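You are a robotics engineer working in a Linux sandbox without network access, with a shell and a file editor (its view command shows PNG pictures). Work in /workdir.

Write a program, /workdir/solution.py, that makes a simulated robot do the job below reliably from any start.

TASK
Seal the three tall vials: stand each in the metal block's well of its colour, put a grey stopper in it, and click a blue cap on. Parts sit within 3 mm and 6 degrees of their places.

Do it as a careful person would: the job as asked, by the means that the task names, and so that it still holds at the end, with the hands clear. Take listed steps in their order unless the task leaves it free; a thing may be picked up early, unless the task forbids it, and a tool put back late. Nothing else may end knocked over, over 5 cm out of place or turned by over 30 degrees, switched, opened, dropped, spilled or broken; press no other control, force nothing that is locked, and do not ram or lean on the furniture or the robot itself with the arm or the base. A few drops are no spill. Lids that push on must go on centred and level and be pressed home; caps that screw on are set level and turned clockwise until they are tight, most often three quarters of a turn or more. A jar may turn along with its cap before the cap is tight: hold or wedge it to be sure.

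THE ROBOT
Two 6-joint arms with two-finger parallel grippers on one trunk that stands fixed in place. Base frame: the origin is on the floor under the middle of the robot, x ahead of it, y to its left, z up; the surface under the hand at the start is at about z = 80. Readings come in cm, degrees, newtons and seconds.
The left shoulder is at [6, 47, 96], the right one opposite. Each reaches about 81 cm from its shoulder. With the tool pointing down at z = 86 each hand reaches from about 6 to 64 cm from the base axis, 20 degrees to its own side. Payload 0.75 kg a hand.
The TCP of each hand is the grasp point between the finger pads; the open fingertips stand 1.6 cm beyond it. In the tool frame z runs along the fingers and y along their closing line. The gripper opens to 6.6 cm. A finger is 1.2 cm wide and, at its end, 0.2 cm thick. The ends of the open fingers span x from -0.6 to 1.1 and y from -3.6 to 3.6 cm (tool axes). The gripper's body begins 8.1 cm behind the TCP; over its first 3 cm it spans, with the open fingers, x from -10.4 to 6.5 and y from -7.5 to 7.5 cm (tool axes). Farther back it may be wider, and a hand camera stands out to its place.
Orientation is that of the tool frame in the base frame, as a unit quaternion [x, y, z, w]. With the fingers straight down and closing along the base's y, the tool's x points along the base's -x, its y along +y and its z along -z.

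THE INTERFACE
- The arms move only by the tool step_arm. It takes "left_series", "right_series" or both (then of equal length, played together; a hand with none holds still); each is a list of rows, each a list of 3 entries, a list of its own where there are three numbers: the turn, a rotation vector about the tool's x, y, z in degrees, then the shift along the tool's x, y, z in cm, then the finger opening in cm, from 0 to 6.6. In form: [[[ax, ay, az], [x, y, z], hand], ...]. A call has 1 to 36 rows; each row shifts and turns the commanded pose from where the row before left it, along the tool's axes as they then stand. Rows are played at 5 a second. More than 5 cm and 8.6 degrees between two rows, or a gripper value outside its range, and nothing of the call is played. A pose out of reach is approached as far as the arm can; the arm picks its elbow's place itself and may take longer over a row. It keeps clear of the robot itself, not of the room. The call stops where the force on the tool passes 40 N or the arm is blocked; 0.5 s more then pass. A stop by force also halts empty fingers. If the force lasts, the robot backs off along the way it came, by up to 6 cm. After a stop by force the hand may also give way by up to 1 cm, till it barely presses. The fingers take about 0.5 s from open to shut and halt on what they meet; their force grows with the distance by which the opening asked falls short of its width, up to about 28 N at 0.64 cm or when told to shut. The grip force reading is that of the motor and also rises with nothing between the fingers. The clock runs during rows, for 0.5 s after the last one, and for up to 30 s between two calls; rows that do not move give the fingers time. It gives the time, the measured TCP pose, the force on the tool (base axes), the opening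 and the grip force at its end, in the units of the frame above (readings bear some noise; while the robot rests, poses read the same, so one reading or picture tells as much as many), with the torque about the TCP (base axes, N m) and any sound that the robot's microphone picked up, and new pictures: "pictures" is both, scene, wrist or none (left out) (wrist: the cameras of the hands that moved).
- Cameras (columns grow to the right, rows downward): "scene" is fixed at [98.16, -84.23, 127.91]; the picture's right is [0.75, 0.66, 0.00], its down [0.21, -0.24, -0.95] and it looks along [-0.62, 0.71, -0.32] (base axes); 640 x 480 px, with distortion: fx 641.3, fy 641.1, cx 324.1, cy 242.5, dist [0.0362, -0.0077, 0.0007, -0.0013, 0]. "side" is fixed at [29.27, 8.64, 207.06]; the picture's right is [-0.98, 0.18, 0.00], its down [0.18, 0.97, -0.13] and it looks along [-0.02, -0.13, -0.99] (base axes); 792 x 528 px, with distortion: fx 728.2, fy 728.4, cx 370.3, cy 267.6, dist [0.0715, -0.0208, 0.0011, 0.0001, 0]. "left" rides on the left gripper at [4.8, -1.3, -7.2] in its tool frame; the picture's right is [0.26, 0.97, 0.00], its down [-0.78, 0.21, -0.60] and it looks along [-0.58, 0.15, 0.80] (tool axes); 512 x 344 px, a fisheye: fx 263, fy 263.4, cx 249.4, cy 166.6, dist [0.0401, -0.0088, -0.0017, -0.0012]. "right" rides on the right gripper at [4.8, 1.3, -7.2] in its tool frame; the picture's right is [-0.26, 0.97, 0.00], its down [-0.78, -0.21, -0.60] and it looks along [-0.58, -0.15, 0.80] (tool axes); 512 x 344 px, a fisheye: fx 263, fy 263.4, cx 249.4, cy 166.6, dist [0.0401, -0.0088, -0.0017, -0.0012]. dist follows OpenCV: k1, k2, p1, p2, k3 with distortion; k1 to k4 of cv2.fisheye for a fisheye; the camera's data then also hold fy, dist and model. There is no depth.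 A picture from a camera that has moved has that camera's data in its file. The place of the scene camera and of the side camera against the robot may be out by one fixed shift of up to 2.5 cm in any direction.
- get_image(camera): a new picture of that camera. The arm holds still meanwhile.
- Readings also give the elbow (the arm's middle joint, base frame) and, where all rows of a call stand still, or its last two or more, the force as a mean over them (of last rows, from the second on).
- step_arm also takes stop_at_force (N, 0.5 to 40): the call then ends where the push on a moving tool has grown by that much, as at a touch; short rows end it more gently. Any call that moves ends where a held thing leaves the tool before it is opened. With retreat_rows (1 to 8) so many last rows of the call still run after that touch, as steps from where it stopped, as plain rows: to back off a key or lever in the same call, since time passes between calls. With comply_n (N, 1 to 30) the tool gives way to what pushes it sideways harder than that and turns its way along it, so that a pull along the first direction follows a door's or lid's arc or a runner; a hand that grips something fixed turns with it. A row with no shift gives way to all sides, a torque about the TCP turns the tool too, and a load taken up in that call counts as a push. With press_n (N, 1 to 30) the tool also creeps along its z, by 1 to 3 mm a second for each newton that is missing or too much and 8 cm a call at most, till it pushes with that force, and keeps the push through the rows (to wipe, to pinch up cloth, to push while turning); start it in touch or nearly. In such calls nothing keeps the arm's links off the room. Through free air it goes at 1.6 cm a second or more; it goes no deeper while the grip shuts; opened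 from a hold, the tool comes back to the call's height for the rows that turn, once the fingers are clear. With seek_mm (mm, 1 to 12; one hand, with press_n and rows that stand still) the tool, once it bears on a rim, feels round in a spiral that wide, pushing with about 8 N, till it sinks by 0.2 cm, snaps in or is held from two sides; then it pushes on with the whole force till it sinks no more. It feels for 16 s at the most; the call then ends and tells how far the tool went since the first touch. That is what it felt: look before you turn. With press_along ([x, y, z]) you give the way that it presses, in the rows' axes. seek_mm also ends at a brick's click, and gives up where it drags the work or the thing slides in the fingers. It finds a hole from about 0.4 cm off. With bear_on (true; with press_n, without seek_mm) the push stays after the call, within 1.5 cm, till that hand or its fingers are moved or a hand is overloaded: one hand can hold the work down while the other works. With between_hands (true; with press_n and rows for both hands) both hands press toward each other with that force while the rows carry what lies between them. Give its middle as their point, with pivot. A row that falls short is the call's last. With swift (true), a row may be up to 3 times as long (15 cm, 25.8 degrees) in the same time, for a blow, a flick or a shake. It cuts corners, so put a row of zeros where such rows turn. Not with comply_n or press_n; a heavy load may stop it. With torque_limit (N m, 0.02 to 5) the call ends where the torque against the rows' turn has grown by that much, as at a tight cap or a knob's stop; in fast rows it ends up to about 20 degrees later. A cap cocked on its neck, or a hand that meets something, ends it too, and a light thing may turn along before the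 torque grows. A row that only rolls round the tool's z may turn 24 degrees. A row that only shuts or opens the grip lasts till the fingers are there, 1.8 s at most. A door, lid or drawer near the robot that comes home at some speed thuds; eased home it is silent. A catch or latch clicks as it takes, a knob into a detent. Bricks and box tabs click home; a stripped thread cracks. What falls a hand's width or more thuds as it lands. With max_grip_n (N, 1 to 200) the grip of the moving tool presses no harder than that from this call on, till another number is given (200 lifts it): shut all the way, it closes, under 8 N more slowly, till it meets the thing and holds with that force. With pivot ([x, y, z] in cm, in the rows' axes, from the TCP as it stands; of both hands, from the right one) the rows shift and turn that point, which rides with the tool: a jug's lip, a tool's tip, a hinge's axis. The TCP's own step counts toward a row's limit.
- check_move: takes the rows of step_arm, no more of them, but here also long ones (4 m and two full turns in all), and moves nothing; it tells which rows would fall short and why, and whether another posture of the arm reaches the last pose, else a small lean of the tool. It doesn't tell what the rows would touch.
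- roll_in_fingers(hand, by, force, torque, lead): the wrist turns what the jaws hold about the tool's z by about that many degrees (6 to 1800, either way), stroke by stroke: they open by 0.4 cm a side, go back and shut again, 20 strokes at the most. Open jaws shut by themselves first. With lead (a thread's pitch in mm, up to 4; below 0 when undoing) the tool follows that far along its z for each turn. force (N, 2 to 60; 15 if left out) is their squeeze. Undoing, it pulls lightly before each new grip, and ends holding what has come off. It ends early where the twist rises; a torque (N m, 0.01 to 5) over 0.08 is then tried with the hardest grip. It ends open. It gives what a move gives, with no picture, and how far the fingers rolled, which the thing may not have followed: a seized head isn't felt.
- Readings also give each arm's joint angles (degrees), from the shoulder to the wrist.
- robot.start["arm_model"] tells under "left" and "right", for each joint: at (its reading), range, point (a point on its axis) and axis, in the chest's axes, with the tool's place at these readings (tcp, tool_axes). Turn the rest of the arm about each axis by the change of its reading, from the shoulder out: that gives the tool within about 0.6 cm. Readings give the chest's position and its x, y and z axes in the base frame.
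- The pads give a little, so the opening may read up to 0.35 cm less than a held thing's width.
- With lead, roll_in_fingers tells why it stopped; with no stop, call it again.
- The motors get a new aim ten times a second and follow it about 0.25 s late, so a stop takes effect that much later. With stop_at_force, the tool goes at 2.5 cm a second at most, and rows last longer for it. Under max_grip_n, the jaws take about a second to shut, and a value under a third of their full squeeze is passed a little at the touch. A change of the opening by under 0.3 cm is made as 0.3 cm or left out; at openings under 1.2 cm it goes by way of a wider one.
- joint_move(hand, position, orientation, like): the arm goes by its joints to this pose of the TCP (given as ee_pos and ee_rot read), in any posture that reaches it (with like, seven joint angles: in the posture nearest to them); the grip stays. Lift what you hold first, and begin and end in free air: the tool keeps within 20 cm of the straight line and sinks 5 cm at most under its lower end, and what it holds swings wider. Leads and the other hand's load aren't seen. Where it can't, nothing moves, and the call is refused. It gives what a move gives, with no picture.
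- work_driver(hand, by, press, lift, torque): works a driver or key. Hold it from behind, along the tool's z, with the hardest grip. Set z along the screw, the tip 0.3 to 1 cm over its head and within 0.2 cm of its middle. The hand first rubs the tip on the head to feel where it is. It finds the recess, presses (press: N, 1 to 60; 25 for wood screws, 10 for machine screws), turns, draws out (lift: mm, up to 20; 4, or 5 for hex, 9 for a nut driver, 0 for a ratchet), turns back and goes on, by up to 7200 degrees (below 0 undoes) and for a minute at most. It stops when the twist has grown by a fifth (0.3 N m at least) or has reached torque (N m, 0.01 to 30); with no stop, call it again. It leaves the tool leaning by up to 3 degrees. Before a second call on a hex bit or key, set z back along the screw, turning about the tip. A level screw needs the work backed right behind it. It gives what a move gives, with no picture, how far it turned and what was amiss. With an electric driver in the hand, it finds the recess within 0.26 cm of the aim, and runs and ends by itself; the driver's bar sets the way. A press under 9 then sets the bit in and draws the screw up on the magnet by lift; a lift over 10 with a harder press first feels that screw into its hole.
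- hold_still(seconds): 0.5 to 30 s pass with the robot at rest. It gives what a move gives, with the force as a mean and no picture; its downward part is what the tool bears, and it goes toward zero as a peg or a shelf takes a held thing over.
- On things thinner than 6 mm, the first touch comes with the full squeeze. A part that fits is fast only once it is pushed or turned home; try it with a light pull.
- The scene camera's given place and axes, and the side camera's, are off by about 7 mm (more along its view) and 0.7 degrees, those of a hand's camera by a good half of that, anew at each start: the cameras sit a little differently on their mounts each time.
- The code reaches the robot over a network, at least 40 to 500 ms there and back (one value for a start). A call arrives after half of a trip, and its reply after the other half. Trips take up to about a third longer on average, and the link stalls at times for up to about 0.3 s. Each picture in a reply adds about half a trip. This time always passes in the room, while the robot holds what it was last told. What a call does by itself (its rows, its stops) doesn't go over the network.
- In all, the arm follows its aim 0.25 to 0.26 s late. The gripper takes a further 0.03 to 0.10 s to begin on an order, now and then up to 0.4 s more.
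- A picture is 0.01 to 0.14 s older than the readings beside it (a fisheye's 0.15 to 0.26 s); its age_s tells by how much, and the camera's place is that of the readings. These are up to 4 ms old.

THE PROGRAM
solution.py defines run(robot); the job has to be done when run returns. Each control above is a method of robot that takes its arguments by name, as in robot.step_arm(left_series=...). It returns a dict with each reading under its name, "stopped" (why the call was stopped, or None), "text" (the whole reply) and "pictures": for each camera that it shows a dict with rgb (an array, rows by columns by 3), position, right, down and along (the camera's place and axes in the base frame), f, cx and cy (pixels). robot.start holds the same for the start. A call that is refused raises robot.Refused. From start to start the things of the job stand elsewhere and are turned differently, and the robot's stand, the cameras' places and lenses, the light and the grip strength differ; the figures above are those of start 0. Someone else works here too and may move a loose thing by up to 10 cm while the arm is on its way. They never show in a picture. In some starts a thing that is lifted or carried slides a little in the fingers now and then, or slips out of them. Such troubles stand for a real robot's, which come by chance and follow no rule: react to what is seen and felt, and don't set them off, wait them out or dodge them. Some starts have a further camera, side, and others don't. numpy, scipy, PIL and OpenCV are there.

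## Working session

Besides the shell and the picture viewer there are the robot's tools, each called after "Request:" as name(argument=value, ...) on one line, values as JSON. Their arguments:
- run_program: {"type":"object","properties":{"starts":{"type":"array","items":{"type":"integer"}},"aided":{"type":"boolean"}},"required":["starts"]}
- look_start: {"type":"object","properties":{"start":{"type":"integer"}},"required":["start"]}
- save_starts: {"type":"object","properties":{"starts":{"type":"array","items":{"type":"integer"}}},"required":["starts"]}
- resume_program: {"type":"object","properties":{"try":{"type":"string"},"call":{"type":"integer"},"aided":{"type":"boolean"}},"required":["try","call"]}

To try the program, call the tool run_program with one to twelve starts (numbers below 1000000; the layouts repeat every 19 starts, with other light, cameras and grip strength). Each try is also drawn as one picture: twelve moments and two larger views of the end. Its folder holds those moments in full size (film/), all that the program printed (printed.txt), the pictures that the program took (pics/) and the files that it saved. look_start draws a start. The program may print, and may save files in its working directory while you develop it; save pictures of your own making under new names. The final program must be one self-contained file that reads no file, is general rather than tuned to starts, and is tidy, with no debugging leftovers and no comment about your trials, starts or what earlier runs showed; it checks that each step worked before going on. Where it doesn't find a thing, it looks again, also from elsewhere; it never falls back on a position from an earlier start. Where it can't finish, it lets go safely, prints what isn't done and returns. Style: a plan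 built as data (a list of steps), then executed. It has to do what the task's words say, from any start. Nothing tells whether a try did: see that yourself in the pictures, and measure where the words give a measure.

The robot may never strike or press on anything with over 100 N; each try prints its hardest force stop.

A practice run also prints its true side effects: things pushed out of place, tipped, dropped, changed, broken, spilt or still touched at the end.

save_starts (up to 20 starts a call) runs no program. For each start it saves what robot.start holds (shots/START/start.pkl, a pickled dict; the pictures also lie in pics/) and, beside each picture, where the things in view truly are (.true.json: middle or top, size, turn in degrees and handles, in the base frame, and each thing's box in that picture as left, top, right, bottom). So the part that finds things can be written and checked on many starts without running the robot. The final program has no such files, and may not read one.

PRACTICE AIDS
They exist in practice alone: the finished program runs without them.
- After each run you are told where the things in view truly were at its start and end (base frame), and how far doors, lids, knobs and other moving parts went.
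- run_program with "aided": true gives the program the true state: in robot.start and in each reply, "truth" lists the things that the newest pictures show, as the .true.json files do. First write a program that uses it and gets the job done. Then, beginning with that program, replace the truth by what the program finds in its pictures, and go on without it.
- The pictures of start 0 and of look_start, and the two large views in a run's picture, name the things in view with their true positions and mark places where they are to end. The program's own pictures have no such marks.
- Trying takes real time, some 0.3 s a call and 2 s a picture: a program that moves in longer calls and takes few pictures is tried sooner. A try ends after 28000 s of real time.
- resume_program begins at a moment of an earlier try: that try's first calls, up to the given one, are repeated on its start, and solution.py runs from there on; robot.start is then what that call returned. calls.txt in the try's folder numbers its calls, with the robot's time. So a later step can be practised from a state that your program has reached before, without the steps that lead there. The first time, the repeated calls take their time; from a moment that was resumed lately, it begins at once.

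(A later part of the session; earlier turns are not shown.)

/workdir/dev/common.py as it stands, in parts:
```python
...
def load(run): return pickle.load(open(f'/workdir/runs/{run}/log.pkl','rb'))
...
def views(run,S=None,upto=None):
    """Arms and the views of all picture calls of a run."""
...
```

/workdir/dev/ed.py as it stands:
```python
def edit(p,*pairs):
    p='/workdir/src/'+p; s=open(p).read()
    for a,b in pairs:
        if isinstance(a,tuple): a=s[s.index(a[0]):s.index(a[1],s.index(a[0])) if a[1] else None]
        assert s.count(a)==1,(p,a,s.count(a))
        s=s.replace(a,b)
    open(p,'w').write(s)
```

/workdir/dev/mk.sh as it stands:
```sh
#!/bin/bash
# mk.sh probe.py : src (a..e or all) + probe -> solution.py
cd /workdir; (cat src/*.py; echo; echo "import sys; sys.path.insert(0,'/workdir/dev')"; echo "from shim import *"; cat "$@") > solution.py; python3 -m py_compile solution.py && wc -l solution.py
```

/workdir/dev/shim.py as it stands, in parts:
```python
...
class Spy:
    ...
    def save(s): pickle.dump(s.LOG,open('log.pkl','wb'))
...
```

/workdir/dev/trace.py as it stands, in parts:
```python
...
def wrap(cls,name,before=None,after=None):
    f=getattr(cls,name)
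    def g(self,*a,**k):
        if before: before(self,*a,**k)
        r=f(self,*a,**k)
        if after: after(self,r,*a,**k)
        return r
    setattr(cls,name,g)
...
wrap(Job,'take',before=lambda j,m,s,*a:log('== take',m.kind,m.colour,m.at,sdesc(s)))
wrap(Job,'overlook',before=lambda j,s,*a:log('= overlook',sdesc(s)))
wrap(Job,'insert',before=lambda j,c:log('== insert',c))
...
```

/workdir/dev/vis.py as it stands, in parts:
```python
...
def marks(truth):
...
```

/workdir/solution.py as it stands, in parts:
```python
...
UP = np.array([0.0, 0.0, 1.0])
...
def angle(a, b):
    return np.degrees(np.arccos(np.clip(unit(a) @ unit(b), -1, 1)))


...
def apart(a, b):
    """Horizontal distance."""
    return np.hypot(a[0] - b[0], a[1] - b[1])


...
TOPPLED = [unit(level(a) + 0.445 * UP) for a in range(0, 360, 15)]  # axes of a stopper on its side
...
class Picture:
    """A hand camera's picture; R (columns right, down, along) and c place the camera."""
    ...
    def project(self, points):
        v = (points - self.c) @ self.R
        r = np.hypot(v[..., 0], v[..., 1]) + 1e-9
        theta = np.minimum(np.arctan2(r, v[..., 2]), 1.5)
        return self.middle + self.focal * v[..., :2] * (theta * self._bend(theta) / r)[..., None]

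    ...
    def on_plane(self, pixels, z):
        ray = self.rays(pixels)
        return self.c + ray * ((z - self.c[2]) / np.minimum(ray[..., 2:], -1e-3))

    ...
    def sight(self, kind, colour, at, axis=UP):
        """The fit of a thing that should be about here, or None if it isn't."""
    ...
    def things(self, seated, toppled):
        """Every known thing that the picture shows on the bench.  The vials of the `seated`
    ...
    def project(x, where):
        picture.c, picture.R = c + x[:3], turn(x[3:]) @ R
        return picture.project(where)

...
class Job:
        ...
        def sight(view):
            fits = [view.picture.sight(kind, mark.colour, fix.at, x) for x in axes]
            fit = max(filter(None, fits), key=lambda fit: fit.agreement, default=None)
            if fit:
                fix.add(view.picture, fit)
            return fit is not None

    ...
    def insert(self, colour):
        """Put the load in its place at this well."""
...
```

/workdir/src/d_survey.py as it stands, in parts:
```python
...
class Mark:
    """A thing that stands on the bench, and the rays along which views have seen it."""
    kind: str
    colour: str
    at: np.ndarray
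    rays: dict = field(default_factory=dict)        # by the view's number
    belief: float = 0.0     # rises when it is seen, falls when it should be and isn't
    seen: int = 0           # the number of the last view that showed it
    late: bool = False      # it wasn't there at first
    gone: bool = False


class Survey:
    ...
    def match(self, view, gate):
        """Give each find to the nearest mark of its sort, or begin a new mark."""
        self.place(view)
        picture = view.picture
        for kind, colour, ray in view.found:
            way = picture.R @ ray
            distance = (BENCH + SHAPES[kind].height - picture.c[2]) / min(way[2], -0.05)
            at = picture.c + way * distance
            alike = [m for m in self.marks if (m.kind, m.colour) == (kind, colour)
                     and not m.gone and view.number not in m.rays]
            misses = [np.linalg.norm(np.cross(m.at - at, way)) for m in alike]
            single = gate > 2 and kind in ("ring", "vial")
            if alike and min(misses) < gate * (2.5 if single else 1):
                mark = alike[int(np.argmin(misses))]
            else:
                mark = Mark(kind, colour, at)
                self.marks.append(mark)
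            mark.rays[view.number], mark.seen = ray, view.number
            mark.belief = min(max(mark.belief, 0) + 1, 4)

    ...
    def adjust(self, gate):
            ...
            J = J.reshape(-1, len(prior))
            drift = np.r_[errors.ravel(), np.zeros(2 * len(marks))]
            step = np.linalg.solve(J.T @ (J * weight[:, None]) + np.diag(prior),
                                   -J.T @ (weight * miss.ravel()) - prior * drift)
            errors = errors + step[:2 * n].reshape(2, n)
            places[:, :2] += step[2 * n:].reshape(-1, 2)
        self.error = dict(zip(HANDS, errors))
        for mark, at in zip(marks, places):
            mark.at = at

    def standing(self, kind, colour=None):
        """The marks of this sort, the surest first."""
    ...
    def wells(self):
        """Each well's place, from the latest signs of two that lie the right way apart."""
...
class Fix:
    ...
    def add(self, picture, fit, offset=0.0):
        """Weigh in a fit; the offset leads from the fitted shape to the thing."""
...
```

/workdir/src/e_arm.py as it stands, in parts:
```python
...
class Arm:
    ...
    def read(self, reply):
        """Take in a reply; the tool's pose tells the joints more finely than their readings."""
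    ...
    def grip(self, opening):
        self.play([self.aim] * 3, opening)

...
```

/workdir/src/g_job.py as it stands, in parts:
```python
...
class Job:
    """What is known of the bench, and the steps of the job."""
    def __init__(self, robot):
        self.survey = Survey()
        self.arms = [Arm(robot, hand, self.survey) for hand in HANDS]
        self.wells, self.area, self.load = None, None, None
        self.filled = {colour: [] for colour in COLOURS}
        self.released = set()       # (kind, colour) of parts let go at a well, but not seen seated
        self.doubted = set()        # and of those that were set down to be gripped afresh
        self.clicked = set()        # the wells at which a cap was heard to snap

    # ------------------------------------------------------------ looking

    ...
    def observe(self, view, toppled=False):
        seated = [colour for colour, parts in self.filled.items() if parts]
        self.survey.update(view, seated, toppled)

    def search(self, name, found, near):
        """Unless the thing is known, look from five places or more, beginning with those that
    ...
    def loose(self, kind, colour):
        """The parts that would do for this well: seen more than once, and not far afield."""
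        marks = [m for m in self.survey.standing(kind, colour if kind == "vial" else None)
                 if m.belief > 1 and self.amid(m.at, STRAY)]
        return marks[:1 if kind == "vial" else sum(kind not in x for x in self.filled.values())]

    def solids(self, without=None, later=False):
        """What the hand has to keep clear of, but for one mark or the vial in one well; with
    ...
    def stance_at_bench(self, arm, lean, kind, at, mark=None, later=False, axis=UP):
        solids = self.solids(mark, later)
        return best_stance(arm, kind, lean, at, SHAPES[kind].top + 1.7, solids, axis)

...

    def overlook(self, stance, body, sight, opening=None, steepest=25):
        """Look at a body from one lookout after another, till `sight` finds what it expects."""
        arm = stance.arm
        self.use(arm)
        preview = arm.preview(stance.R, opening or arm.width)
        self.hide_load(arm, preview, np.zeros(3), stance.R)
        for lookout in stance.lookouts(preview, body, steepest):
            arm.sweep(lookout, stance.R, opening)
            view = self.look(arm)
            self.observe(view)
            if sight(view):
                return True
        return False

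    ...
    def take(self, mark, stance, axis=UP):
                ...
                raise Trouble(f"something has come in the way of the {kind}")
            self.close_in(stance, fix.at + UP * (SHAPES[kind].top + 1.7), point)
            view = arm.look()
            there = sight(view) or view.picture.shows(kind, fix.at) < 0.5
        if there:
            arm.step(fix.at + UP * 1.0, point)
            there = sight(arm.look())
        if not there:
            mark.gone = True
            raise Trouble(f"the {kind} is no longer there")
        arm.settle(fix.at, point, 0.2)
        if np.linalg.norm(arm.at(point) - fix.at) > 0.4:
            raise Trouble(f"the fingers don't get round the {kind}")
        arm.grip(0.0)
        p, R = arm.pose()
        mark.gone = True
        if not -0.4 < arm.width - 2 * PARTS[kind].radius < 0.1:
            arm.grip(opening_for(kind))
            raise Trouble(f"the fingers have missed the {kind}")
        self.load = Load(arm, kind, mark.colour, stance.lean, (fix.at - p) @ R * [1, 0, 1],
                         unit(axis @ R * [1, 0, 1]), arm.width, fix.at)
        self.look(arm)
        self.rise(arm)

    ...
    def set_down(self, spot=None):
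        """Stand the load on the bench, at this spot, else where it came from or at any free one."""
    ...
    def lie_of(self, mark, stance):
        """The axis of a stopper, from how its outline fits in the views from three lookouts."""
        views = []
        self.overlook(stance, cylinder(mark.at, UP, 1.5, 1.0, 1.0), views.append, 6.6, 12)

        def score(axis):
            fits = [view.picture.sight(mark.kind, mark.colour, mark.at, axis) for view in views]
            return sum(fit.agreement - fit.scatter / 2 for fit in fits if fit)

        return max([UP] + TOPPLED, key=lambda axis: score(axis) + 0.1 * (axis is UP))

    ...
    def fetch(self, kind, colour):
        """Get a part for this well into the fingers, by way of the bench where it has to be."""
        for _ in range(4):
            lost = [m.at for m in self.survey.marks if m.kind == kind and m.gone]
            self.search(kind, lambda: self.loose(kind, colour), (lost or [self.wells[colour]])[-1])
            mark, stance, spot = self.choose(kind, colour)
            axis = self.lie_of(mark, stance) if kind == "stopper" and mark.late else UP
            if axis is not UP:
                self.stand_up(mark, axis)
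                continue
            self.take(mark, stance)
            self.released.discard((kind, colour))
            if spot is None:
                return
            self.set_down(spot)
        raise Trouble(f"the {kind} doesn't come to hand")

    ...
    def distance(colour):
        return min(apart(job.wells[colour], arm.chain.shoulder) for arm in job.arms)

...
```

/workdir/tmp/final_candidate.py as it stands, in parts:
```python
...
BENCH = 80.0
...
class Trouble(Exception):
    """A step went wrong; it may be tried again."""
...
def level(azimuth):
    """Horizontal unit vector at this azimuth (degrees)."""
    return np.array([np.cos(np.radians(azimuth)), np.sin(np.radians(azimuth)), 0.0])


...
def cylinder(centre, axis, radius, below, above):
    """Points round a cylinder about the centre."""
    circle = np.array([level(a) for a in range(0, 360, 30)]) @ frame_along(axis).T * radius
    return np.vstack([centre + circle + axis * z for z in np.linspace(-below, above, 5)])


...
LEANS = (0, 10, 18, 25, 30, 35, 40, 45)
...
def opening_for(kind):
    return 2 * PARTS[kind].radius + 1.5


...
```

View /workdir/tmp/a.png

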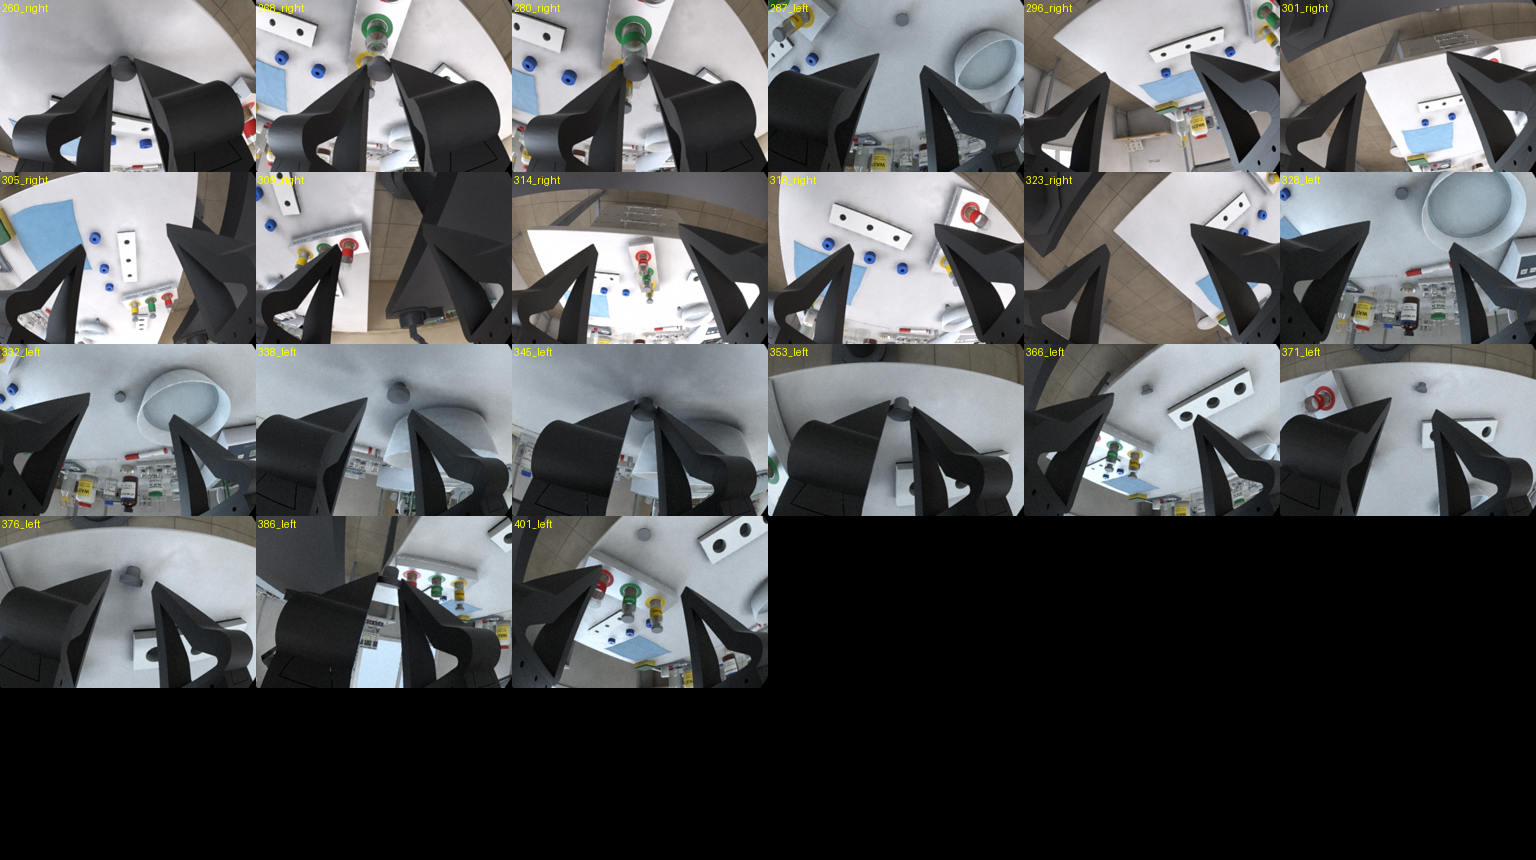

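```bash
cd /workdir/runs/032_start77 && python3 - <<'E'
from PIL import Image,ImageDraw
F=[('291_left',(280,100)),('338_left',(285,95)),('340_left',(270,110)),('345_left',(262,130)),('349_left',(262,130)),('353_left',(262,130)),('376_left',(262,120)),('382_left',(262,130))]
W=Image.new('RGB',(4*360,2*360))
for i,(f,(u,v)) in enumerate(F):
    im=Image.open(f'pics/{f}.png').crop((u-60,v-60,u+60,v+60)).resize((360,360),Image.BICUBIC).point(lambda x:int(255*(x/255)**.7)); ImageDraw.Draw(im).text((2,2),f,fill=(255,255,0)); W.paste(im,(i%4*360,i//4*360))
W.save('/workdir/tmp/a.png')
E
sed -n '350,365p' calls.txt | tr '\n' ';'; for f in 338 345 353; do python3 -c "
import json;j=json.load(open('pics/${f}_left.json'));print(j['position'],j['along'],j['right'])"; done
```

```text
350 605.3 s step_arm;351 607.0 s step_arm;352 608.7 s step_arm;353 610.8 s step_arm;354 613.7 s step_arm;355 614.8 s step_arm;356 616.3 s step_arm;357 617.4 s step_arm;358 619.2 s step_arm;359 620.3 s step_arm;360 623.0 s step_arm;361 624.1 s step_arm;362 625.5 s step_arm;363 627.8 s step_arm;364 628.9 s step_arm;365 630.4 s step_arm;[52.78, 9.84, 88.54] [0.8645, 0.3405, -0.3696] [-0.4195, 0.8941, -0.1575]
[52.88, 10.68, 86.5] [0.8663, 0.3323, -0.3729] [-0.4132, 0.8962, -0.1611]
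[31.89, 10.37, 91.9] [0.2813, 0.0887, -0.9555] [0.0166, 0.9951, 0.0973]
```

View /workdir/tmp/a.png

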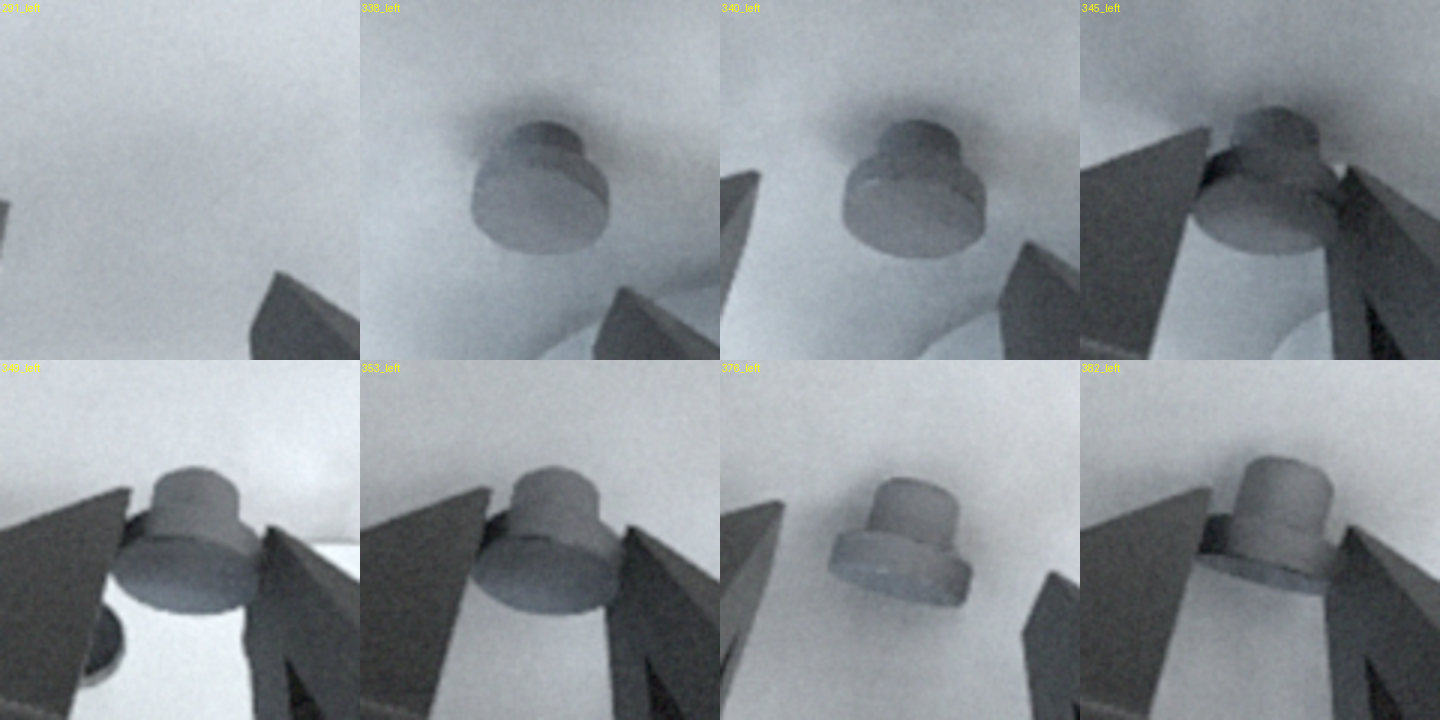

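```bash
cd /workdir && cat > tmp/lie.py <<'E'
import sys,json,numpy as np; sys.path.insert(0,'/workdir')
from PIL import Image
from solution import *
np.set_printoptions(precision=2,suppress=True)
def pic(n):
    f=f'runs/032_start77/pics/{n}'; d=json.load(open(f+'.json')); d['rgb']=np.array(Image.open(f+'.png').convert('RGB')); return Picture(d)
tot=np.zeros(25)
for n in ('328_left','330_left','332_left','335_left','338_left','340_left'):
    p=pic(n); fs=[f for f in p.things([],True) if f.kind=='stopper']
    for f in fs:
        at=p.on_plane(p.project(f.centre),81.17)
        if apart(at,(59,13))>5: continue
        s=[]
        for ax in [UP]+TOPPLED:
            g=p.sight('stopper','grey',at,ax); s.append(g.agreement-g.scatter/2 if g else 0)
        s=np.array(s); print(n,at,'off plumb %.0f'%angle(at-p.c,-UP),'size %.0f'%f.size,'up %.2f'%s[0],'best toppled %.2f'%s[1:].max(),15*s[1:].argmax())
E
python3 tmp/lie.py
```

```text
328_left [62.15 14.74 81.17] off plumb 30 size 27 up 0.91 best toppled 0.80 150
330_left [62.43 14.69 81.17] off plumb 33 size 26 up 0.87 best toppled 0.84 165
332_left [62.46 14.39 81.17] off plumb 43 size 23 up 0.89 best toppled 0.85 120
338_left [61.61 14.5  81.17] off plumb 54 size 46 up 0.76 best toppled 0.47 30
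340_left [61.69 14.5  81.17] off plumb 57 size 49 up 0.76 best toppled 0.54 30
```

```bash
cd /workdir && cp -r src src_v6 && cd dev && python3 - <<'E'
from ed import edit
edit('d_survey.py',
 ('''    late: bool = False      # it wasn't there at first
''','''    remote: float = 0.0     # where one view alone has given its place, how far off that view was
    late: bool = False      # it wasn't there at first
'''),
 ('''                mark = Mark(kind, colour, at)
                self.marks.append(mark)
''','''                mark = Mark(kind, colour, at, remote=distance)
                self.marks.append(mark)
            if distance < mark.remote:
                mark.at, mark.remote = at, distance
'''),
 ('''            mark.at = at

    def standing''','''            mark.at, mark.remote = at, 0.0

    def standing'''))
edit('g_job.py',
 ('''        self.clicked = set()        # the wells at which a cap was heard to snap
''','''        self.clicked = set()        # the wells at which a cap was heard to snap
        self.missed = {}            # for each kind, the place where one last went missing
'''),
 ('''opening=None, steepest=25):''','''opening=None, steepest=25, toppled=False):'''),
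 ('''            self.observe(view)
            if sight(view):''','''            self.observe(view, toppled)
            if sight(view):'''),
 ('''            mark.gone = True
            raise Trouble(f"the {kind} is no longer there")''','''            mark.gone, self.missed[kind] = True, fix.at
            raise Trouble(f"the {kind} is no longer there")'''),
 ('''        mark.gone = True
        if not -0.4''','''        mark.gone = True
        if not -0.4'''),
 ('''            arm.grip(opening_for(kind))
            raise Trouble(f"the fingers have missed''','''            self.missed[kind] = fix.at
            arm.grip(opening_for(kind))
            raise Trouble(f"the fingers have missed'''),
 ('''            self.load = None
            place = load.arm.at(load.point)
            self.survey.marks.append(Mark(load.kind, load.colour, place, gone=True))
''','''            self.load, self.missed[load.kind] = None, load.arm.at(load.point)
'''),
 ('''        self.overlook(stance, cylinder(mark.at, UP, 1.5, 1.0, 1.0), views.append, 6.6, 12)
''','''        self.overlook(stance, cylinder(mark.at, UP, 1.5, 1.0, 1.0), views.append,
                      opening=6.6, steepest=12, toppled=True)
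'''),
 ('''            lost = [m.at for m in self.survey.marks if m.kind == kind and m.gone]
            self.search(kind, lambda: self.loose(kind, colour), (lost or [self.wells[colour]])[-1])
''','''            near = self.missed.get(kind, self.wells[colour])
            self.search(kind, lambda: self.loose(kind, colour), near)
'''))
E
cd .. && grep -n "def take" -A22 src/g_job.py | head -40
```

```text
242:    def take(self, mark, stance, axis=UP):
243-        """Pick a part up from the bench."""
244-        arm, kind, fix = stance.arm, mark.kind, Fix(mark.at)
245-        point = grasp_point(kind, stance.lean)
246-        axes = [UP] if axis is UP else turn(np.outer(np.radians(range(-12, 13, 4)), UP)) @ axis
247-
248-        def sight(view):
249-            fits = [view.picture.sight(kind, mark.colour, fix.at, x) for x in axes]
250-            fit = max(filter(None, fits), key=lambda fit: fit.agreement, default=None)
251-            if fit:
252-                fix.add(view.picture, fit)
253-            return fit is not None
254-
255-        there = self.overlook(stance, cylinder(mark.at, UP, 1.5, 1.0, 1.0), sight,
256-                              opening_for(kind), 33 if kind == "vial" else 12)
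257-        if there:
258-            stance = self.stance_at_bench(arm, stance.lean, kind, fix.at, mark, axis=axis)
259-            if stance is None:
260-                raise Trouble(f"something has come in the way of the {kind}")
261-            self.close_in(stance, fix.at + UP * (SHAPES[kind].top + 1.7), point)
262-            view = arm.look()
263-            there = sight(view) or view.picture.shows(kind, fix.at) < 0.5
264-        if there:
```

```bash
cd /workdir/dev && python3 - <<'E'
from ed import edit
edit('d_survey.py',('mark.at, mark.remote = at, distance','mark.at, mark.remote = np.r_[at[:2], mark.at[2]], distance'))
edit('g_job.py',('''            fits = [view.picture.sight(kind, mark.colour, fix.at, x) for x in axes]
''','''            if not fix.count:
                fix.at = mark.at        # a nearer view may have told its place better
            fits = [view.picture.sight(kind, mark.colour, fix.at, x) for x in axes]
'''))
E
cd .. && python3 - <<'E'
import re
s=open('dev/trace.py').read()
s=s.replace("wrap(Job,'overlook',before=lambda j,s,*a:","wrap(Job,'overlook',before=lambda j,s,*a,**k:")
open('dev/trace.py','w').write(s)
E
cat > dev/shove.py <<'E'
# practice only: really carries a part to a random place up to 10 cm off, and forgets that it did
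G=np.random.default_rng(int.from_bytes(__import__('os').urandom(4),'little'))
_fetch=Job.fetch; DONE=set(); _lie=Job.lie_of
def fetch(j,kind,colour):
    if (kind,colour) not in DONE and G.random()<dict(vial=.3,stopper=.8,cap=.3)[kind]:
        ms=[m for m in j.loose(kind,colour) if not m.late and m.rays]
        for _ in range(80 if ms else 0):
            m=ms[G.integers(len(ms))]; arm=j.arms[G.integers(2)]; lean=G.choice(LEANS)
            spot=m.at+level(G.uniform(0,360))*G.uniform(5,10)
            if spot[0]<j.area[:,0,0].min() or spot[0]>j.area[:,0,0].max()+7 or min(s.distance(np.r_[spot[:2],BENCH]) for s in j.solids(m))<2.2: continue
            hold=np.mean([x.at for x in j.survey.standing('large hole')[:3]],axis=0)
            if apart(spot,hold+[23.5,5,0])<12 or spot[0]>hold[0]+12 and spot[1]<hold[1]-33: continue
            take=j.stance_at_bench(arm,lean,kind,m.at,m); leave=take and j.stance_at_bench(arm,lean,kind,spot,m)
            if not leave or leave.cost>6 or take.cost>6: continue
            j.take(m,take); j.set_down(spot)
            x=j.survey.marks.pop(); j.survey.marks.append(Mark(kind,m.colour,m.at,belief=4)); log('FAKE shove',kind,m.at,spot)
            break
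    DONE.add((kind,colour))
    return _fetch(j,kind,colour)
Job.fetch=fetch
E
dev/mk.sh dev/trace.py dev/shove.py
```

```text
1749 solution.py
```

Request:
run_program(starts=[1,3,4,6,10,14,16,18], aided=true)

```text
start 1: the program ran to its end; ended at 1155 s after 637 calls; force stops 0; side effects: none; picture: runs/033_start1/film.png
truly, at the start (base frame, cm): sealing block middle [38.8, -2.2, 81.4], turned 16.0 degrees; wood headspace vial middle [34.5, 19.0, 83.7], turned -135.0 degrees; rubber stopper middle [44.4, 6.3, 80.7], turned 99.0 degrees; cork headspace vial middle [53.5, 17.5, 83.7], turned -123.0 degrees; rubber stopper middle [52.1, 11.9, 80.7], turned -36.0 degrees; resin headspace vial middle [32.0, 9.4, 83.7], turned -149.0 degrees; rubber stopper middle [35.8, -20.9, 80.7], turned -72.0 degrees; snap cap middle [52.3, -25.2, 80.7], turned -91.0 degrees; snap cap middle [51.7, -7.8, 80.7], turned 180.0 degrees; snap cap middle [51.8, -15.6, 80.7], turned -145.0 degrees; stopper holder middle [45.0, -18.0, 80.4], turned -90.0 degrees; vial holder middle [41.5, 20.0, 80.8], turned -90.0 degrees; bench cloth middle [65.8, -25.2, 80.1], its own corners [[55.5, -15.2, 80.1], [55.6, -34.9, 80.1], [75.4, -34.9, 80.1], [75.3, -15.1, 80.1]], 100% lying open
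truly, at the end (base frame, cm): sealing block middle [38.8, -2.2, 81.4], turned 16.0 degrees; wood headspace vial middle [33.6, -3.7, 84.6], turned -113.0 degrees; rubber stopper middle [44.1, -0.8, 88.2], turned 82.0 degrees; cork headspace vial middle [38.8, -2.2, 84.6], turned -125.0 degrees; rubber stopper middle [33.6, -3.7, 88.2], turned -30.0 degrees; resin headspace vial middle [44.1, -0.8, 84.6], turned -146.0 degrees; rubber stopper middle [38.8, -2.2, 88.2], turned -64.0 degrees; snap cap middle [38.8, -2.2, 88.5], turned -132.0 degrees; snap cap middle [44.1, -0.8, 88.5], turned 160.0 degrees; snap cap middle [33.6, -3.7, 88.5], turned -174.0 degrees; vial holder middle [41.5, 20.0, 80.8], turned -90.0 degrees
truly, parts that move: balance power key slides from 0 (shut) to 2 (open) mm: -0 at the start, -0 to -0 on the way, -0 at the end; tare key slides from 0 (shut) to 2 (open) mm: -0 at the start, -0 to -0 on the way, -0 at the end
the vial is no longer there
the vial is no longer there
the vial is no longer there
the stopper is no longer there
the stopper is no longer there
the cap is no longer there

start 3: the program ran to its end; ended at 1025 s after 580 calls; force stops 0; side effects: none; picture: runs/033_start3/film.png
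truly, at the start (base frame, cm): sealing block middle [54.0, -8.3, 81.4], turned -102.0 degrees; wood headspace vial middle [32.3, -9.9, 83.7], turned 107.0 degrees; rubber stopper middle [51.8, -26.5, 80.7], turned -29.0 degrees; cork headspace vial middle [34.5, -2.7, 83.7], turned 127.0 degrees; rubber stopper middle [32.3, -30.9, 80.7], turned 86.0 degrees; resin headspace vial middle [51.5, 14.1, 83.7], turned 149.0 degrees; rubber stopper middle [50.2, -31.0, 80.7], turned -92.0 degrees; snap cap middle [42.9, -8.2, 80.7], turned 102.0 degrees; snap cap middle [43.1, -1.0, 80.7], turned -1.0 degrees; snap cap middle [37.7, -17.0, 80.7], turned -132.0 degrees; vial holder middle [41.5, 15.0, 80.8], turned -90.0 degrees; stopper holder middle [45.0, -23.0, 80.4], turned -90.0 degrees; bench cloth middle [65.8, -30.2, 80.1], its own corners [[55.5, -20.2, 80.1], [55.6, -39.9, 80.1], [75.4, -39.9, 80.1], [75.3, -20.2, 80.1]], 100% lying open
truly, at the end (base frame, cm): sealing block middle [54.0, -8.3, 81.4], turned -102.0 degrees; wood headspace vial middle [55.1, -2.8, 84.6], turned 92.0 degrees; rubber stopper middle [53.9, -8.2, 88.2], turned -1.0 degrees; cork headspace vial middle [53.9, -8.2, 84.6], turned 108.0 degrees; rubber stopper middle [52.7, -13.7, 88.2], turned 101.0 degrees; resin headspace vial middle [52.8, -13.7, 84.6], turned 105.0 degrees; rubber stopper middle [55.0, -2.8, 88.2], turned -52.0 degrees; snap cap middle [52.8, -13.7, 88.5], turned 112.0 degrees; snap cap middle [55.1, -2.8, 88.5], turned 1.0 degrees; snap cap middle [53.9, -8.2, 88.5], turned -117.0 degrees; stopper holder middle [45.0, -23.0, 80.4], turned -90.0 degrees
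truly, parts that move: balance power key slides from 0 (shut) to 2 (open) mm: -0 at the start, -0 to -0 on the way, -0 at the end; tare key slides from 0 (shut) to 2 (open) mm: -0 at the start, -0 to -0 on the way, -0 at the end; second drawer slides from 0 (shut) to 445 (open) mm: 0 at the start, 0 to 0 on the way, 0 at the end
the vial is no longer there
the stopper is no longer there
the cap is no longer there

start 4: the program ran to its end; ended at 783 s after 536 calls; force stops 0; side effects: none; picture: runs/033_start4/film.png
truly, at the start (base frame, cm): sealing block middle [51.7, -8.8, 81.4], turned 4.0 degrees; wood headspace vial middle [39.0, 3.5, 83.7], turned -18.0 degrees; rubber stopper middle [36.4, -24.4, 80.7], turned 165.0 degrees; cork headspace vial middle [49.5, 21.3, 83.7], turned 131.0 degrees; rubber stopper middle [38.3, -12.1, 80.7], turned -17.0 degrees; resin headspace vial middle [50.8, 8.0, 83.7], turned -157.0 degrees; rubber stopper middle [38.6, -16.2, 80.7], turned 137.0 degrees; snap cap middle [38.4, -2.0, 80.7], turned -48.0 degrees; snap cap middle [46.6, 0.2, 80.7], turned -169.0 degrees; snap cap middle [33.1, -1.7, 80.7], turned 70.0 degrees; vial holder middle [41.5, 15.0, 80.8], turned -90.0 degrees; stopper holder middle [45.0, -23.0, 80.4], turned -90.0 degrees; bowl of water middle [65.0, 20.0, 82.5], turned -90.0 degrees; bench cloth middle [65.8, -30.2, 80.1], its own corners [[55.5, -20.2, 80.1], [55.6, -39.9, 80.1], [75.4, -39.9, 80.1], [75.3, -20.2, 80.1]], 100% lying open
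truly, at the end (base frame, cm): sealing block middle [51.7, -8.8, 81.4], turned 4.0 degrees; wood headspace vial middle [46.3, -9.2, 84.6], turned -31.0 degrees; rubber stopper middle [51.7, -8.7, 88.2], turned 158.0 degrees; cork headspace vial middle [51.7, -8.7, 84.6], turned 131.0 degrees; rubber stopper middle [46.2, -9.2, 88.2], turned -9.0 degrees; resin headspace vial middle [57.3, -8.3, 84.6], turned 150.0 degrees; rubber stopper middle [57.3, -8.3, 88.2], turned 107.0 degrees; snap cap middle [51.7, -8.7, 88.5], turned -51.0 degrees; snap cap middle [57.3, -8.3, 88.5], turned -141.0 degrees; snap cap middle [46.3, -9.2, 88.5], turned 45.0 degrees; stopper holder middle [45.0, -23.0, 80.4], turned -90.0 degrees
truly, parts that move: balance power key slides from 0 (shut) to 2 (open) mm: -0 at the start, -0 to -0 on the way, -0 at the end; tare key slides from 0 (shut) to 2 (open) mm: -0 at the start, -0 to -0 on the way, -0 at the end; second drawer slides from 0 (shut) to 445 (open) mm: 0 at the start, 0 to 0 on the way, 0 at the end
the stopper is no longer there
the stopper is no longer there
the cap is no longer there

start 6: the program ran to its end; ended at 853 s after 578 calls; force stops 0; side effects: none; picture: runs/033_start6/film.png
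truly, at the start (base frame, cm): sealing block middle [40.5, 18.3, 81.4], turned -84.0 degrees; wood headspace vial middle [22.4, 27.7, 83.7], turned -64.0 degrees; rubber stopper middle [28.2, 21.2, 80.7], turned -170.0 degrees; cork headspace vial middle [38.6, 39.3, 83.7], turned 7.0 degrees; rubber stopper middle [28.6, -5.0, 80.7], turned 132.0 degrees; resin headspace vial middle [38.3, 31.5, 83.7], turned -31.0 degrees; rubber stopper middle [28.5, 4.1, 80.7], turned 105.0 degrees; snap cap middle [41.5, 5.6, 80.7], turned -40.0 degrees; snap cap middle [42.5, -6.5, 80.7], turned 5.0 degrees; snap cap middle [25.0, 8.8, 80.7], turned 70.0 degrees; stopper holder middle [35.0, -3.0, 80.4], turned -90.0 degrees; bench cloth middle [55.8, -10.2, 80.1], its own corners [[45.5, -0.2, 80.1], [45.6, -19.9, 80.1], [65.4, -19.9, 80.1], [65.3, -0.1, 80.1]], 100% lying open; vial holder middle [31.5, 35.0, 80.8], turned -90.0 degrees; bowl of water middle [55.0, 40.0, 82.5], turned -90.0 degrees; sponge middle [69.8, -18.3, 81.6]
truly, at the end (base frame, cm): sealing block middle [40.5, 18.3, 81.4], turned -84.0 degrees; wood headspace vial middle [40.0, 23.7, 84.6], turned -70.0 degrees; rubber stopper middle [40.6, 18.3, 88.2], turned 176.0 degrees; cork headspace vial middle [40.6, 18.3, 84.6], turned -29.0 degrees; rubber stopper middle [40.0, 23.7, 88.2], turned -169.0 degrees; resin headspace vial middle [41.1, 12.8, 84.6], turned -52.0 degrees; rubber stopper middle [41.1, 12.8, 88.2], turned 109.0 degrees; snap cap middle [40.6, 18.3, 88.5], turned -51.0 degrees; snap cap middle [40.0, 23.7, 88.5], turned 41.0 degrees; snap cap middle [41.1, 12.8, 88.5], turned 81.0 degrees; vial holder middle [31.5, 35.0, 80.8], turned -90.0 degrees; bowl of water middle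 [55.0, 40.0, 82.5], turned -90.0 degrees
truly, parts that move: balance power key slides from 0 (shut) to 2 (open) mm: -0 at the start, -0 to -0 on the way, -0 at the end; tare key slides from 0 (shut) to 2 (open) mm: -0 at the start, -0 to -0 on the way, -0 at the end; right glass door slides from 0 (shut) to 150 (open) mm: 0 at the start, 0 to 0 on the way, 0 at the end; third drawer slides from 0 (shut) to 445 (open) mm: 0 at the start, 0 to 0 on the way, 0 at the end
the vial is no longer there
the vial is no longer there
the stopper is no longer there
the stopper is no longer there
the stopper is no longer there

start 10: the program ran to its end; ended at 768 s after 519 calls; force stops 0; side effects: none; picture: runs/033_start10/film.png
truly, at the start (base frame, cm): sealing block middle [40.7, 12.9, 81.4], turned -15.0 degrees; wood headspace vial middle [35.2, 31.0, 83.7], turned 11.0 degrees; rubber stopper middle [53.0, 20.6, 80.7], turned -98.0 degrees; cork headspace vial middle [48.7, 33.3, 83.7], turned -98.0 degrees; rubber stopper middle [52.9, -6.2, 80.7], turned 132.0 degrees; resin headspace vial middle [48.0, 40.2, 83.7], turned 99.0 degrees; rubber stopper middle [37.7, -1.6, 80.7], turned -89.0 degrees; snap cap middle [35.8, -7.0, 80.7], turned 127.0 degrees; snap cap middle [53.7, 13.0, 80.7], turned -76.0 degrees; snap cap middle [50.7, 3.3, 80.7], turned 110.0 degrees; stopper holder middle [45.0, -8.0, 80.4], turned -90.0 degrees; vial holder middle [41.5, 30.0, 80.8], turned -90.0 degrees; bench cloth middle [65.8, -15.2, 80.1], its own corners [[55.5, -5.2, 80.1], [55.6, -24.9, 80.1], [75.4, -24.9, 80.1], [75.3, -5.2, 80.1]], 100% lying open; bowl of water middle [65.0, 35.0, 82.5], turned -90.0 degrees
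truly, at the end (base frame, cm): sealing block middle [40.7, 12.9, 81.4], turned -15.0 degrees; wood headspace vial middle [35.4, 14.3, 84.6], turned -8.0 degrees; rubber stopper middle [35.4, 14.3, 88.2], turned -104.0 degrees; cork headspace vial middle [40.8, 12.9, 84.6], turned -122.0 degrees; rubber stopper middle [40.8, 12.8, 88.2], turned 150.0 degrees; resin headspace vial middle [46.0, 11.4, 84.6], turned 37.0 degrees; rubber stopper middle [46.0, 11.4, 88.2], turned -65.0 degrees; snap cap middle [46.0, 11.4, 88.5], turned 160.0 degrees; snap cap middle [35.4, 14.3, 88.5], turned -84.0 degrees; snap cap middle [40.8, 12.9, 88.5], turned 153.0 degrees; vial holder middle [41.5, 30.0, 80.8], turned -90.0 degrees
truly, parts that move: balance power key slides from 0 (shut) to 2 (open) mm: -0 at the start, -0 to -0 on the way, -0 at the end; tare key slides from 0 (shut) to 2 (open) mm: -0 at the start, -0 to -0 on the way, -0 at the end
the stopper is no longer there
the cap is no longer there
the cap is no longer there

start 14: the program ran to its end; ended at 948 s after 639 calls; force stops 0; side effects: none; picture: runs/033_start14/film.png
truly, at the start (base frame, cm): sealing block middle [48.9, -0.9, 81.4], turned -102.0 degrees; wood headspace vial middle [48.1, 19.1, 83.7], turned -32.0 degrees; rubber stopper middle [29.5, 1.9, 80.7], turned -127.0 degrees; cork headspace vial middle [34.1, 4.3, 83.7], turned 124.0 degrees; rubber stopper middle [25.6, -16.4, 80.7], turned -50.0 degrees; resin headspace vial middle [47.6, 29.8, 83.7], turned -133.0 degrees; rubber stopper middle [30.8, -11.0, 80.7], turned 43.0 degrees; snap cap middle [26.8, 8.0, 80.7], turned -102.0 degrees; snap cap middle [36.3, -5.4, 80.7], turned 175.0 degrees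; snap cap middle [47.5, -23.9, 80.7], turned -15.0 degrees; stopper holder middle [40.0, -18.0, 80.4], turned -90.0 degrees; vial holder middle [36.5, 20.0, 80.8], turned -90.0 degrees; bench cloth middle [60.8, -25.2, 80.1], its own corners [[50.5, -15.2, 80.1], [50.6, -34.9, 80.1], [70.4, -34.9, 80.1], [70.3, -15.2, 80.1]], 100% lying open; bowl of water middle [60.0, 25.0, 82.5], turned -90.0 degrees; sponge middle [74.7, -33.3, 81.6]
truly, at the end (base frame, cm): sealing block middle [48.9, -0.9, 81.4], turned -102.0 degrees; wood headspace vial middle [50.0, 4.5, 84.6], turned -52.0 degrees; rubber stopper middle [50.0, 4.5, 88.2], turned -92.0 degrees; cork headspace vial middle [48.8, -0.9, 84.6], turned 109.0 degrees; rubber stopper middle [47.7, -6.2, 88.2], turned -59.0 degrees; resin headspace vial middle [47.7, -6.2, 84.6], turned 160.0 degrees; rubber stopper middle [48.8, -0.9, 88.2], turned 41.0 degrees; snap cap middle [48.8, -0.9, 88.5], turned -113.0 degrees; snap cap middle [50.0, 4.5, 88.5], turned 171.0 degrees; snap cap middle [47.7, -6.2, 88.5], turned -1.0 degrees; vial holder middle [36.5, 20.0, 80.8], turned -90.0 degrees; stopper holder middle [40.0, -18.0, 80.4], turned -90.0 degrees
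truly, parts that move: balance power key slides from 0 (shut) to 2 (open) mm: -0 at the start, -0 to -0 on the way, -0 at the end; tare key slides from 0 (shut) to 2 (open) mm: -0 at the start, -0 to -0 on the way, -0 at the end; right glass door slides from 0 (shut) to 150 (open) mm: 0 at the start, 0 to 0 on the way, 0 at the end
the vial is no longer there
the stopper is no longer there
the cap is no longer there

start 16: the program ran to its end; ended at 727 s after 486 calls; force stops 0; side effects: none; picture: runs/033_start16/film.png
truly, at the start (base frame, cm): sealing block middle [58.1, 4.8, 81.4], turned -92.0 degrees; wood headspace vial middle [40.5, 18.4, 83.7], turned -178.0 degrees; rubber stopper middle [43.7, -9.9, 80.7], turned 109.0 degrees; cork headspace vial middle [39.0, 32.0, 83.7], turned -93.0 degrees; rubber stopper middle [43.3, 10.7, 80.7], turned -15.0 degrees; resin headspace vial middle [41.4, -1.5, 83.7], turned 173.0 degrees; rubber stopper middle [57.3, -10.8, 80.7], turned 131.0 degrees; snap cap middle [56.0, -18.8, 80.7], turned -146.0 degrees; snap cap middle [38.8, 7.0, 80.7], turned -11.0 degrees; snap cap middle [38.7, -12.7, 80.7], turned 119.0 degrees; vial holder middle [46.5, 25.0, 80.8], turned -90.0 degrees; stopper holder middle [50.0, -13.0, 80.4], turned -90.0 degrees
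truly, at the end (base frame, cm): sealing block middle [58.1, 4.8, 81.4], turned -92.0 degrees; wood headspace vial middle [58.2, 10.3, 84.6], turned -175.0 degrees; rubber stopper middle [58.0, 4.8, 88.2], turned 117.0 degrees; cork headspace vial middle [58.0, 4.8, 84.6], turned -87.0 degrees; rubber stopper middle [58.2, 10.3, 88.2], turned -22.0 degrees; resin headspace vial middle [57.9, -0.6, 84.6], turned 168.0 degrees; rubber stopper middle [57.9, -0.6, 88.2], turned 140.0 degrees; snap cap middle [57.9, -0.6, 88.5], turned -113.0 degrees; snap cap middle [58.2, 10.3, 88.5], turned -3.0 degrees; snap cap middle [58.0, 4.8, 88.5], turned 122.0 degrees; vial holder middle [46.5, 25.0, 80.8], turned -90.0 degrees
truly, parts that move: second drawer slides from 0 (shut) to 445 (open) mm: 0 at the start, 0 to 0 on the way, 0 at the end
the stopper is no longer there

start 18: the program ran to its end; ended at 816 s after 540 calls; force stops 0; side effects: none; picture: runs/033_start18/film.png
truly, at the start (base frame, cm): sealing block middle [41.1, 1.5, 81.4], turned 167.0 degrees; wood headspace vial middle [24.7, 33.1, 83.7], turned 105.0 degrees; rubber stopper middle [28.4, 6.1, 80.7], turned -140.0 degrees; cork headspace vial middle [24.2, 11.3, 83.7], turned -35.0 degrees; rubber stopper middle [25.5, -7.8, 80.7], turned 114.0 degrees; resin headspace vial middle [25.9, 24.2, 83.7], turned 173.0 degrees; rubber stopper middle [28.8, -22.8, 80.7], turned -49.0 degrees; snap cap middle [42.4, 16.8, 80.7], turned -14.0 degrees; snap cap middle [27.5, -14.8, 80.7], turned 100.0 degrees; snap cap middle [42.9, -11.2, 80.7], turned -103.0 degrees; vial holder middle [31.5, 25.0, 80.8], turned -90.0 degrees; stopper holder middle [35.0, -13.0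, 80.4], turned -90.0 degrees; bowl of water middle [55.0, 30.0, 82.5], turned -90.0 degrees; bench cloth middle [55.8, -20.2, 80.1], its own corners [[45.5, -10.2, 80.1], [45.6, -29.9, 80.1], [65.4, -29.9, 80.1], [65.3, -10.1, 80.1]], 100% lying open
truly, at the end (base frame, cm): sealing block middle [41.1, 1.5, 81.4], turned 167.0 degrees; wood headspace vial middle [46.5, 0.2, 84.6], turned 92.0 degrees; rubber stopper middle [41.1, 1.4, 88.2], turned -120.0 degrees; cork headspace vial middle [41.1, 1.5, 84.6], turned -26.0 degrees; rubber stopper middle [46.4, 0.2, 88.2], turned 145.0 degrees; resin headspace vial middle [35.7, 2.6, 84.6], turned 176.0 degrees; rubber stopper middle [35.7, 2.6, 88.2], turned -57.0 degrees; snap cap middle [41.1, 1.5, 88.5], turned -17.0 degrees; snap cap middle [46.5, 0.2, 88.5], turned 131.0 degrees; snap cap middle [35.7, 2.6, 88.5], turned -118.0 degrees; vial holder middle [31.5, 25.0, 80.8], turned -90.0 degrees
truly, parts that move: balance power key slides from 0 (shut) to 2 (open) mm: -0 at the start, -0 to -0 on the way, -0 at the end; tare key slides from 0 (shut) to 2 (open) mm: -0 at the start, -0 to -0 on the way, -0 at the end
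the vial is no longer there
the stopper is no longer there
the stopper is no longer there
```

```bash
cd /workdir && grep -h "lie_of" runs/033_*/log.txt | cut -c11-130; grep -c "FAKE shove" runs/033_*/log.txt | tr '\n' ' '; echo; grep -c "TROUBLE" runs/033_*/log.txt | tr '\n' ' '; dev/mk.sh dev/trace.py dev/topple.py dev/fake.py
```

```text
[ 35.45 -26.51  81.17] [0. 0. 1.] (array([ 36.3 , -26.5 ,  81.17]), 0)
[51.36 18.53 81.17] [0. 0. 1.] (array([52.4 , 18.5 , 81.17]), 0)
[47.12 17.72 81.17] [0. 0. 1.] (array([46.9 , 17.7 , 81.17]), 0)
[37.48  8.1  81.17] [0. 0. 1.] (array([37.2 ,  8.5 , 81.17]), 0)
[ 31.62 -13.94  81.17] [0. 0. 1.] (array([ 31.5 , -13.6 ,  81.17]), 0)
[47.6   4.02 81.17] [0. 0. 1.] (array([47.5 ,  4.1 , 81.17]), 0)
[30.56 11.81 81.17] [0. 0. 1.] (array([30.5 , 11.7 , 81.17]), 0)
[ 26.75 -27.45  81.17] [0. 0. 1.] (array([ 26.7 , -27.6 ,  81.17]), 0)
[ 39.76 -24.79  81.17] [0. 0. 1.] (array([ 39.  , -24.6 ,  81.17]), 0)
[ 38.11 -28.97  81.17] [0. 0. 1.] (array([ 38.8 , -29.  ,  81.17]), 0)
[38.36 -6.89 81.17] [0. 0. 1.] (array([38.9 , -6.9 , 81.17]), 0)
[24.92 -0.37 81.17] [0. 0. 1.] (array([25.4 , -0.3 , 81.17]), 0)
[22.97 -9.43 81.17] [0. 0. 1.] (array([23.5 , -9.3 , 81.17]), 0)
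[34.53 15.42 81.17] [0. 0. 1.] (array([35.  , 15.5 , 81.17]), 0)
runs/033_start1/log.txt:6 runs/033_start10/log.txt:2 runs/033_start14/log.txt:4 runs/033_start16/log.txt:1 runs/033_start18/log.txt:3 runs/033_start3/log.txt:3 runs/033_start4/log.txt:2 runs/033_start6/log.txt:4 
runs/033_start1/log.txt:6 runs/033_start10/log.txt:3 runs/033_start14/log.txt:3 runs/033_start16/log.txt:1 runs/033_start18/log.txt:3 runs/033_start3/log.txt:3 runs/033_start4/log.txt:3 runs/033_start6/log.txt:5 1786 solution.py
```

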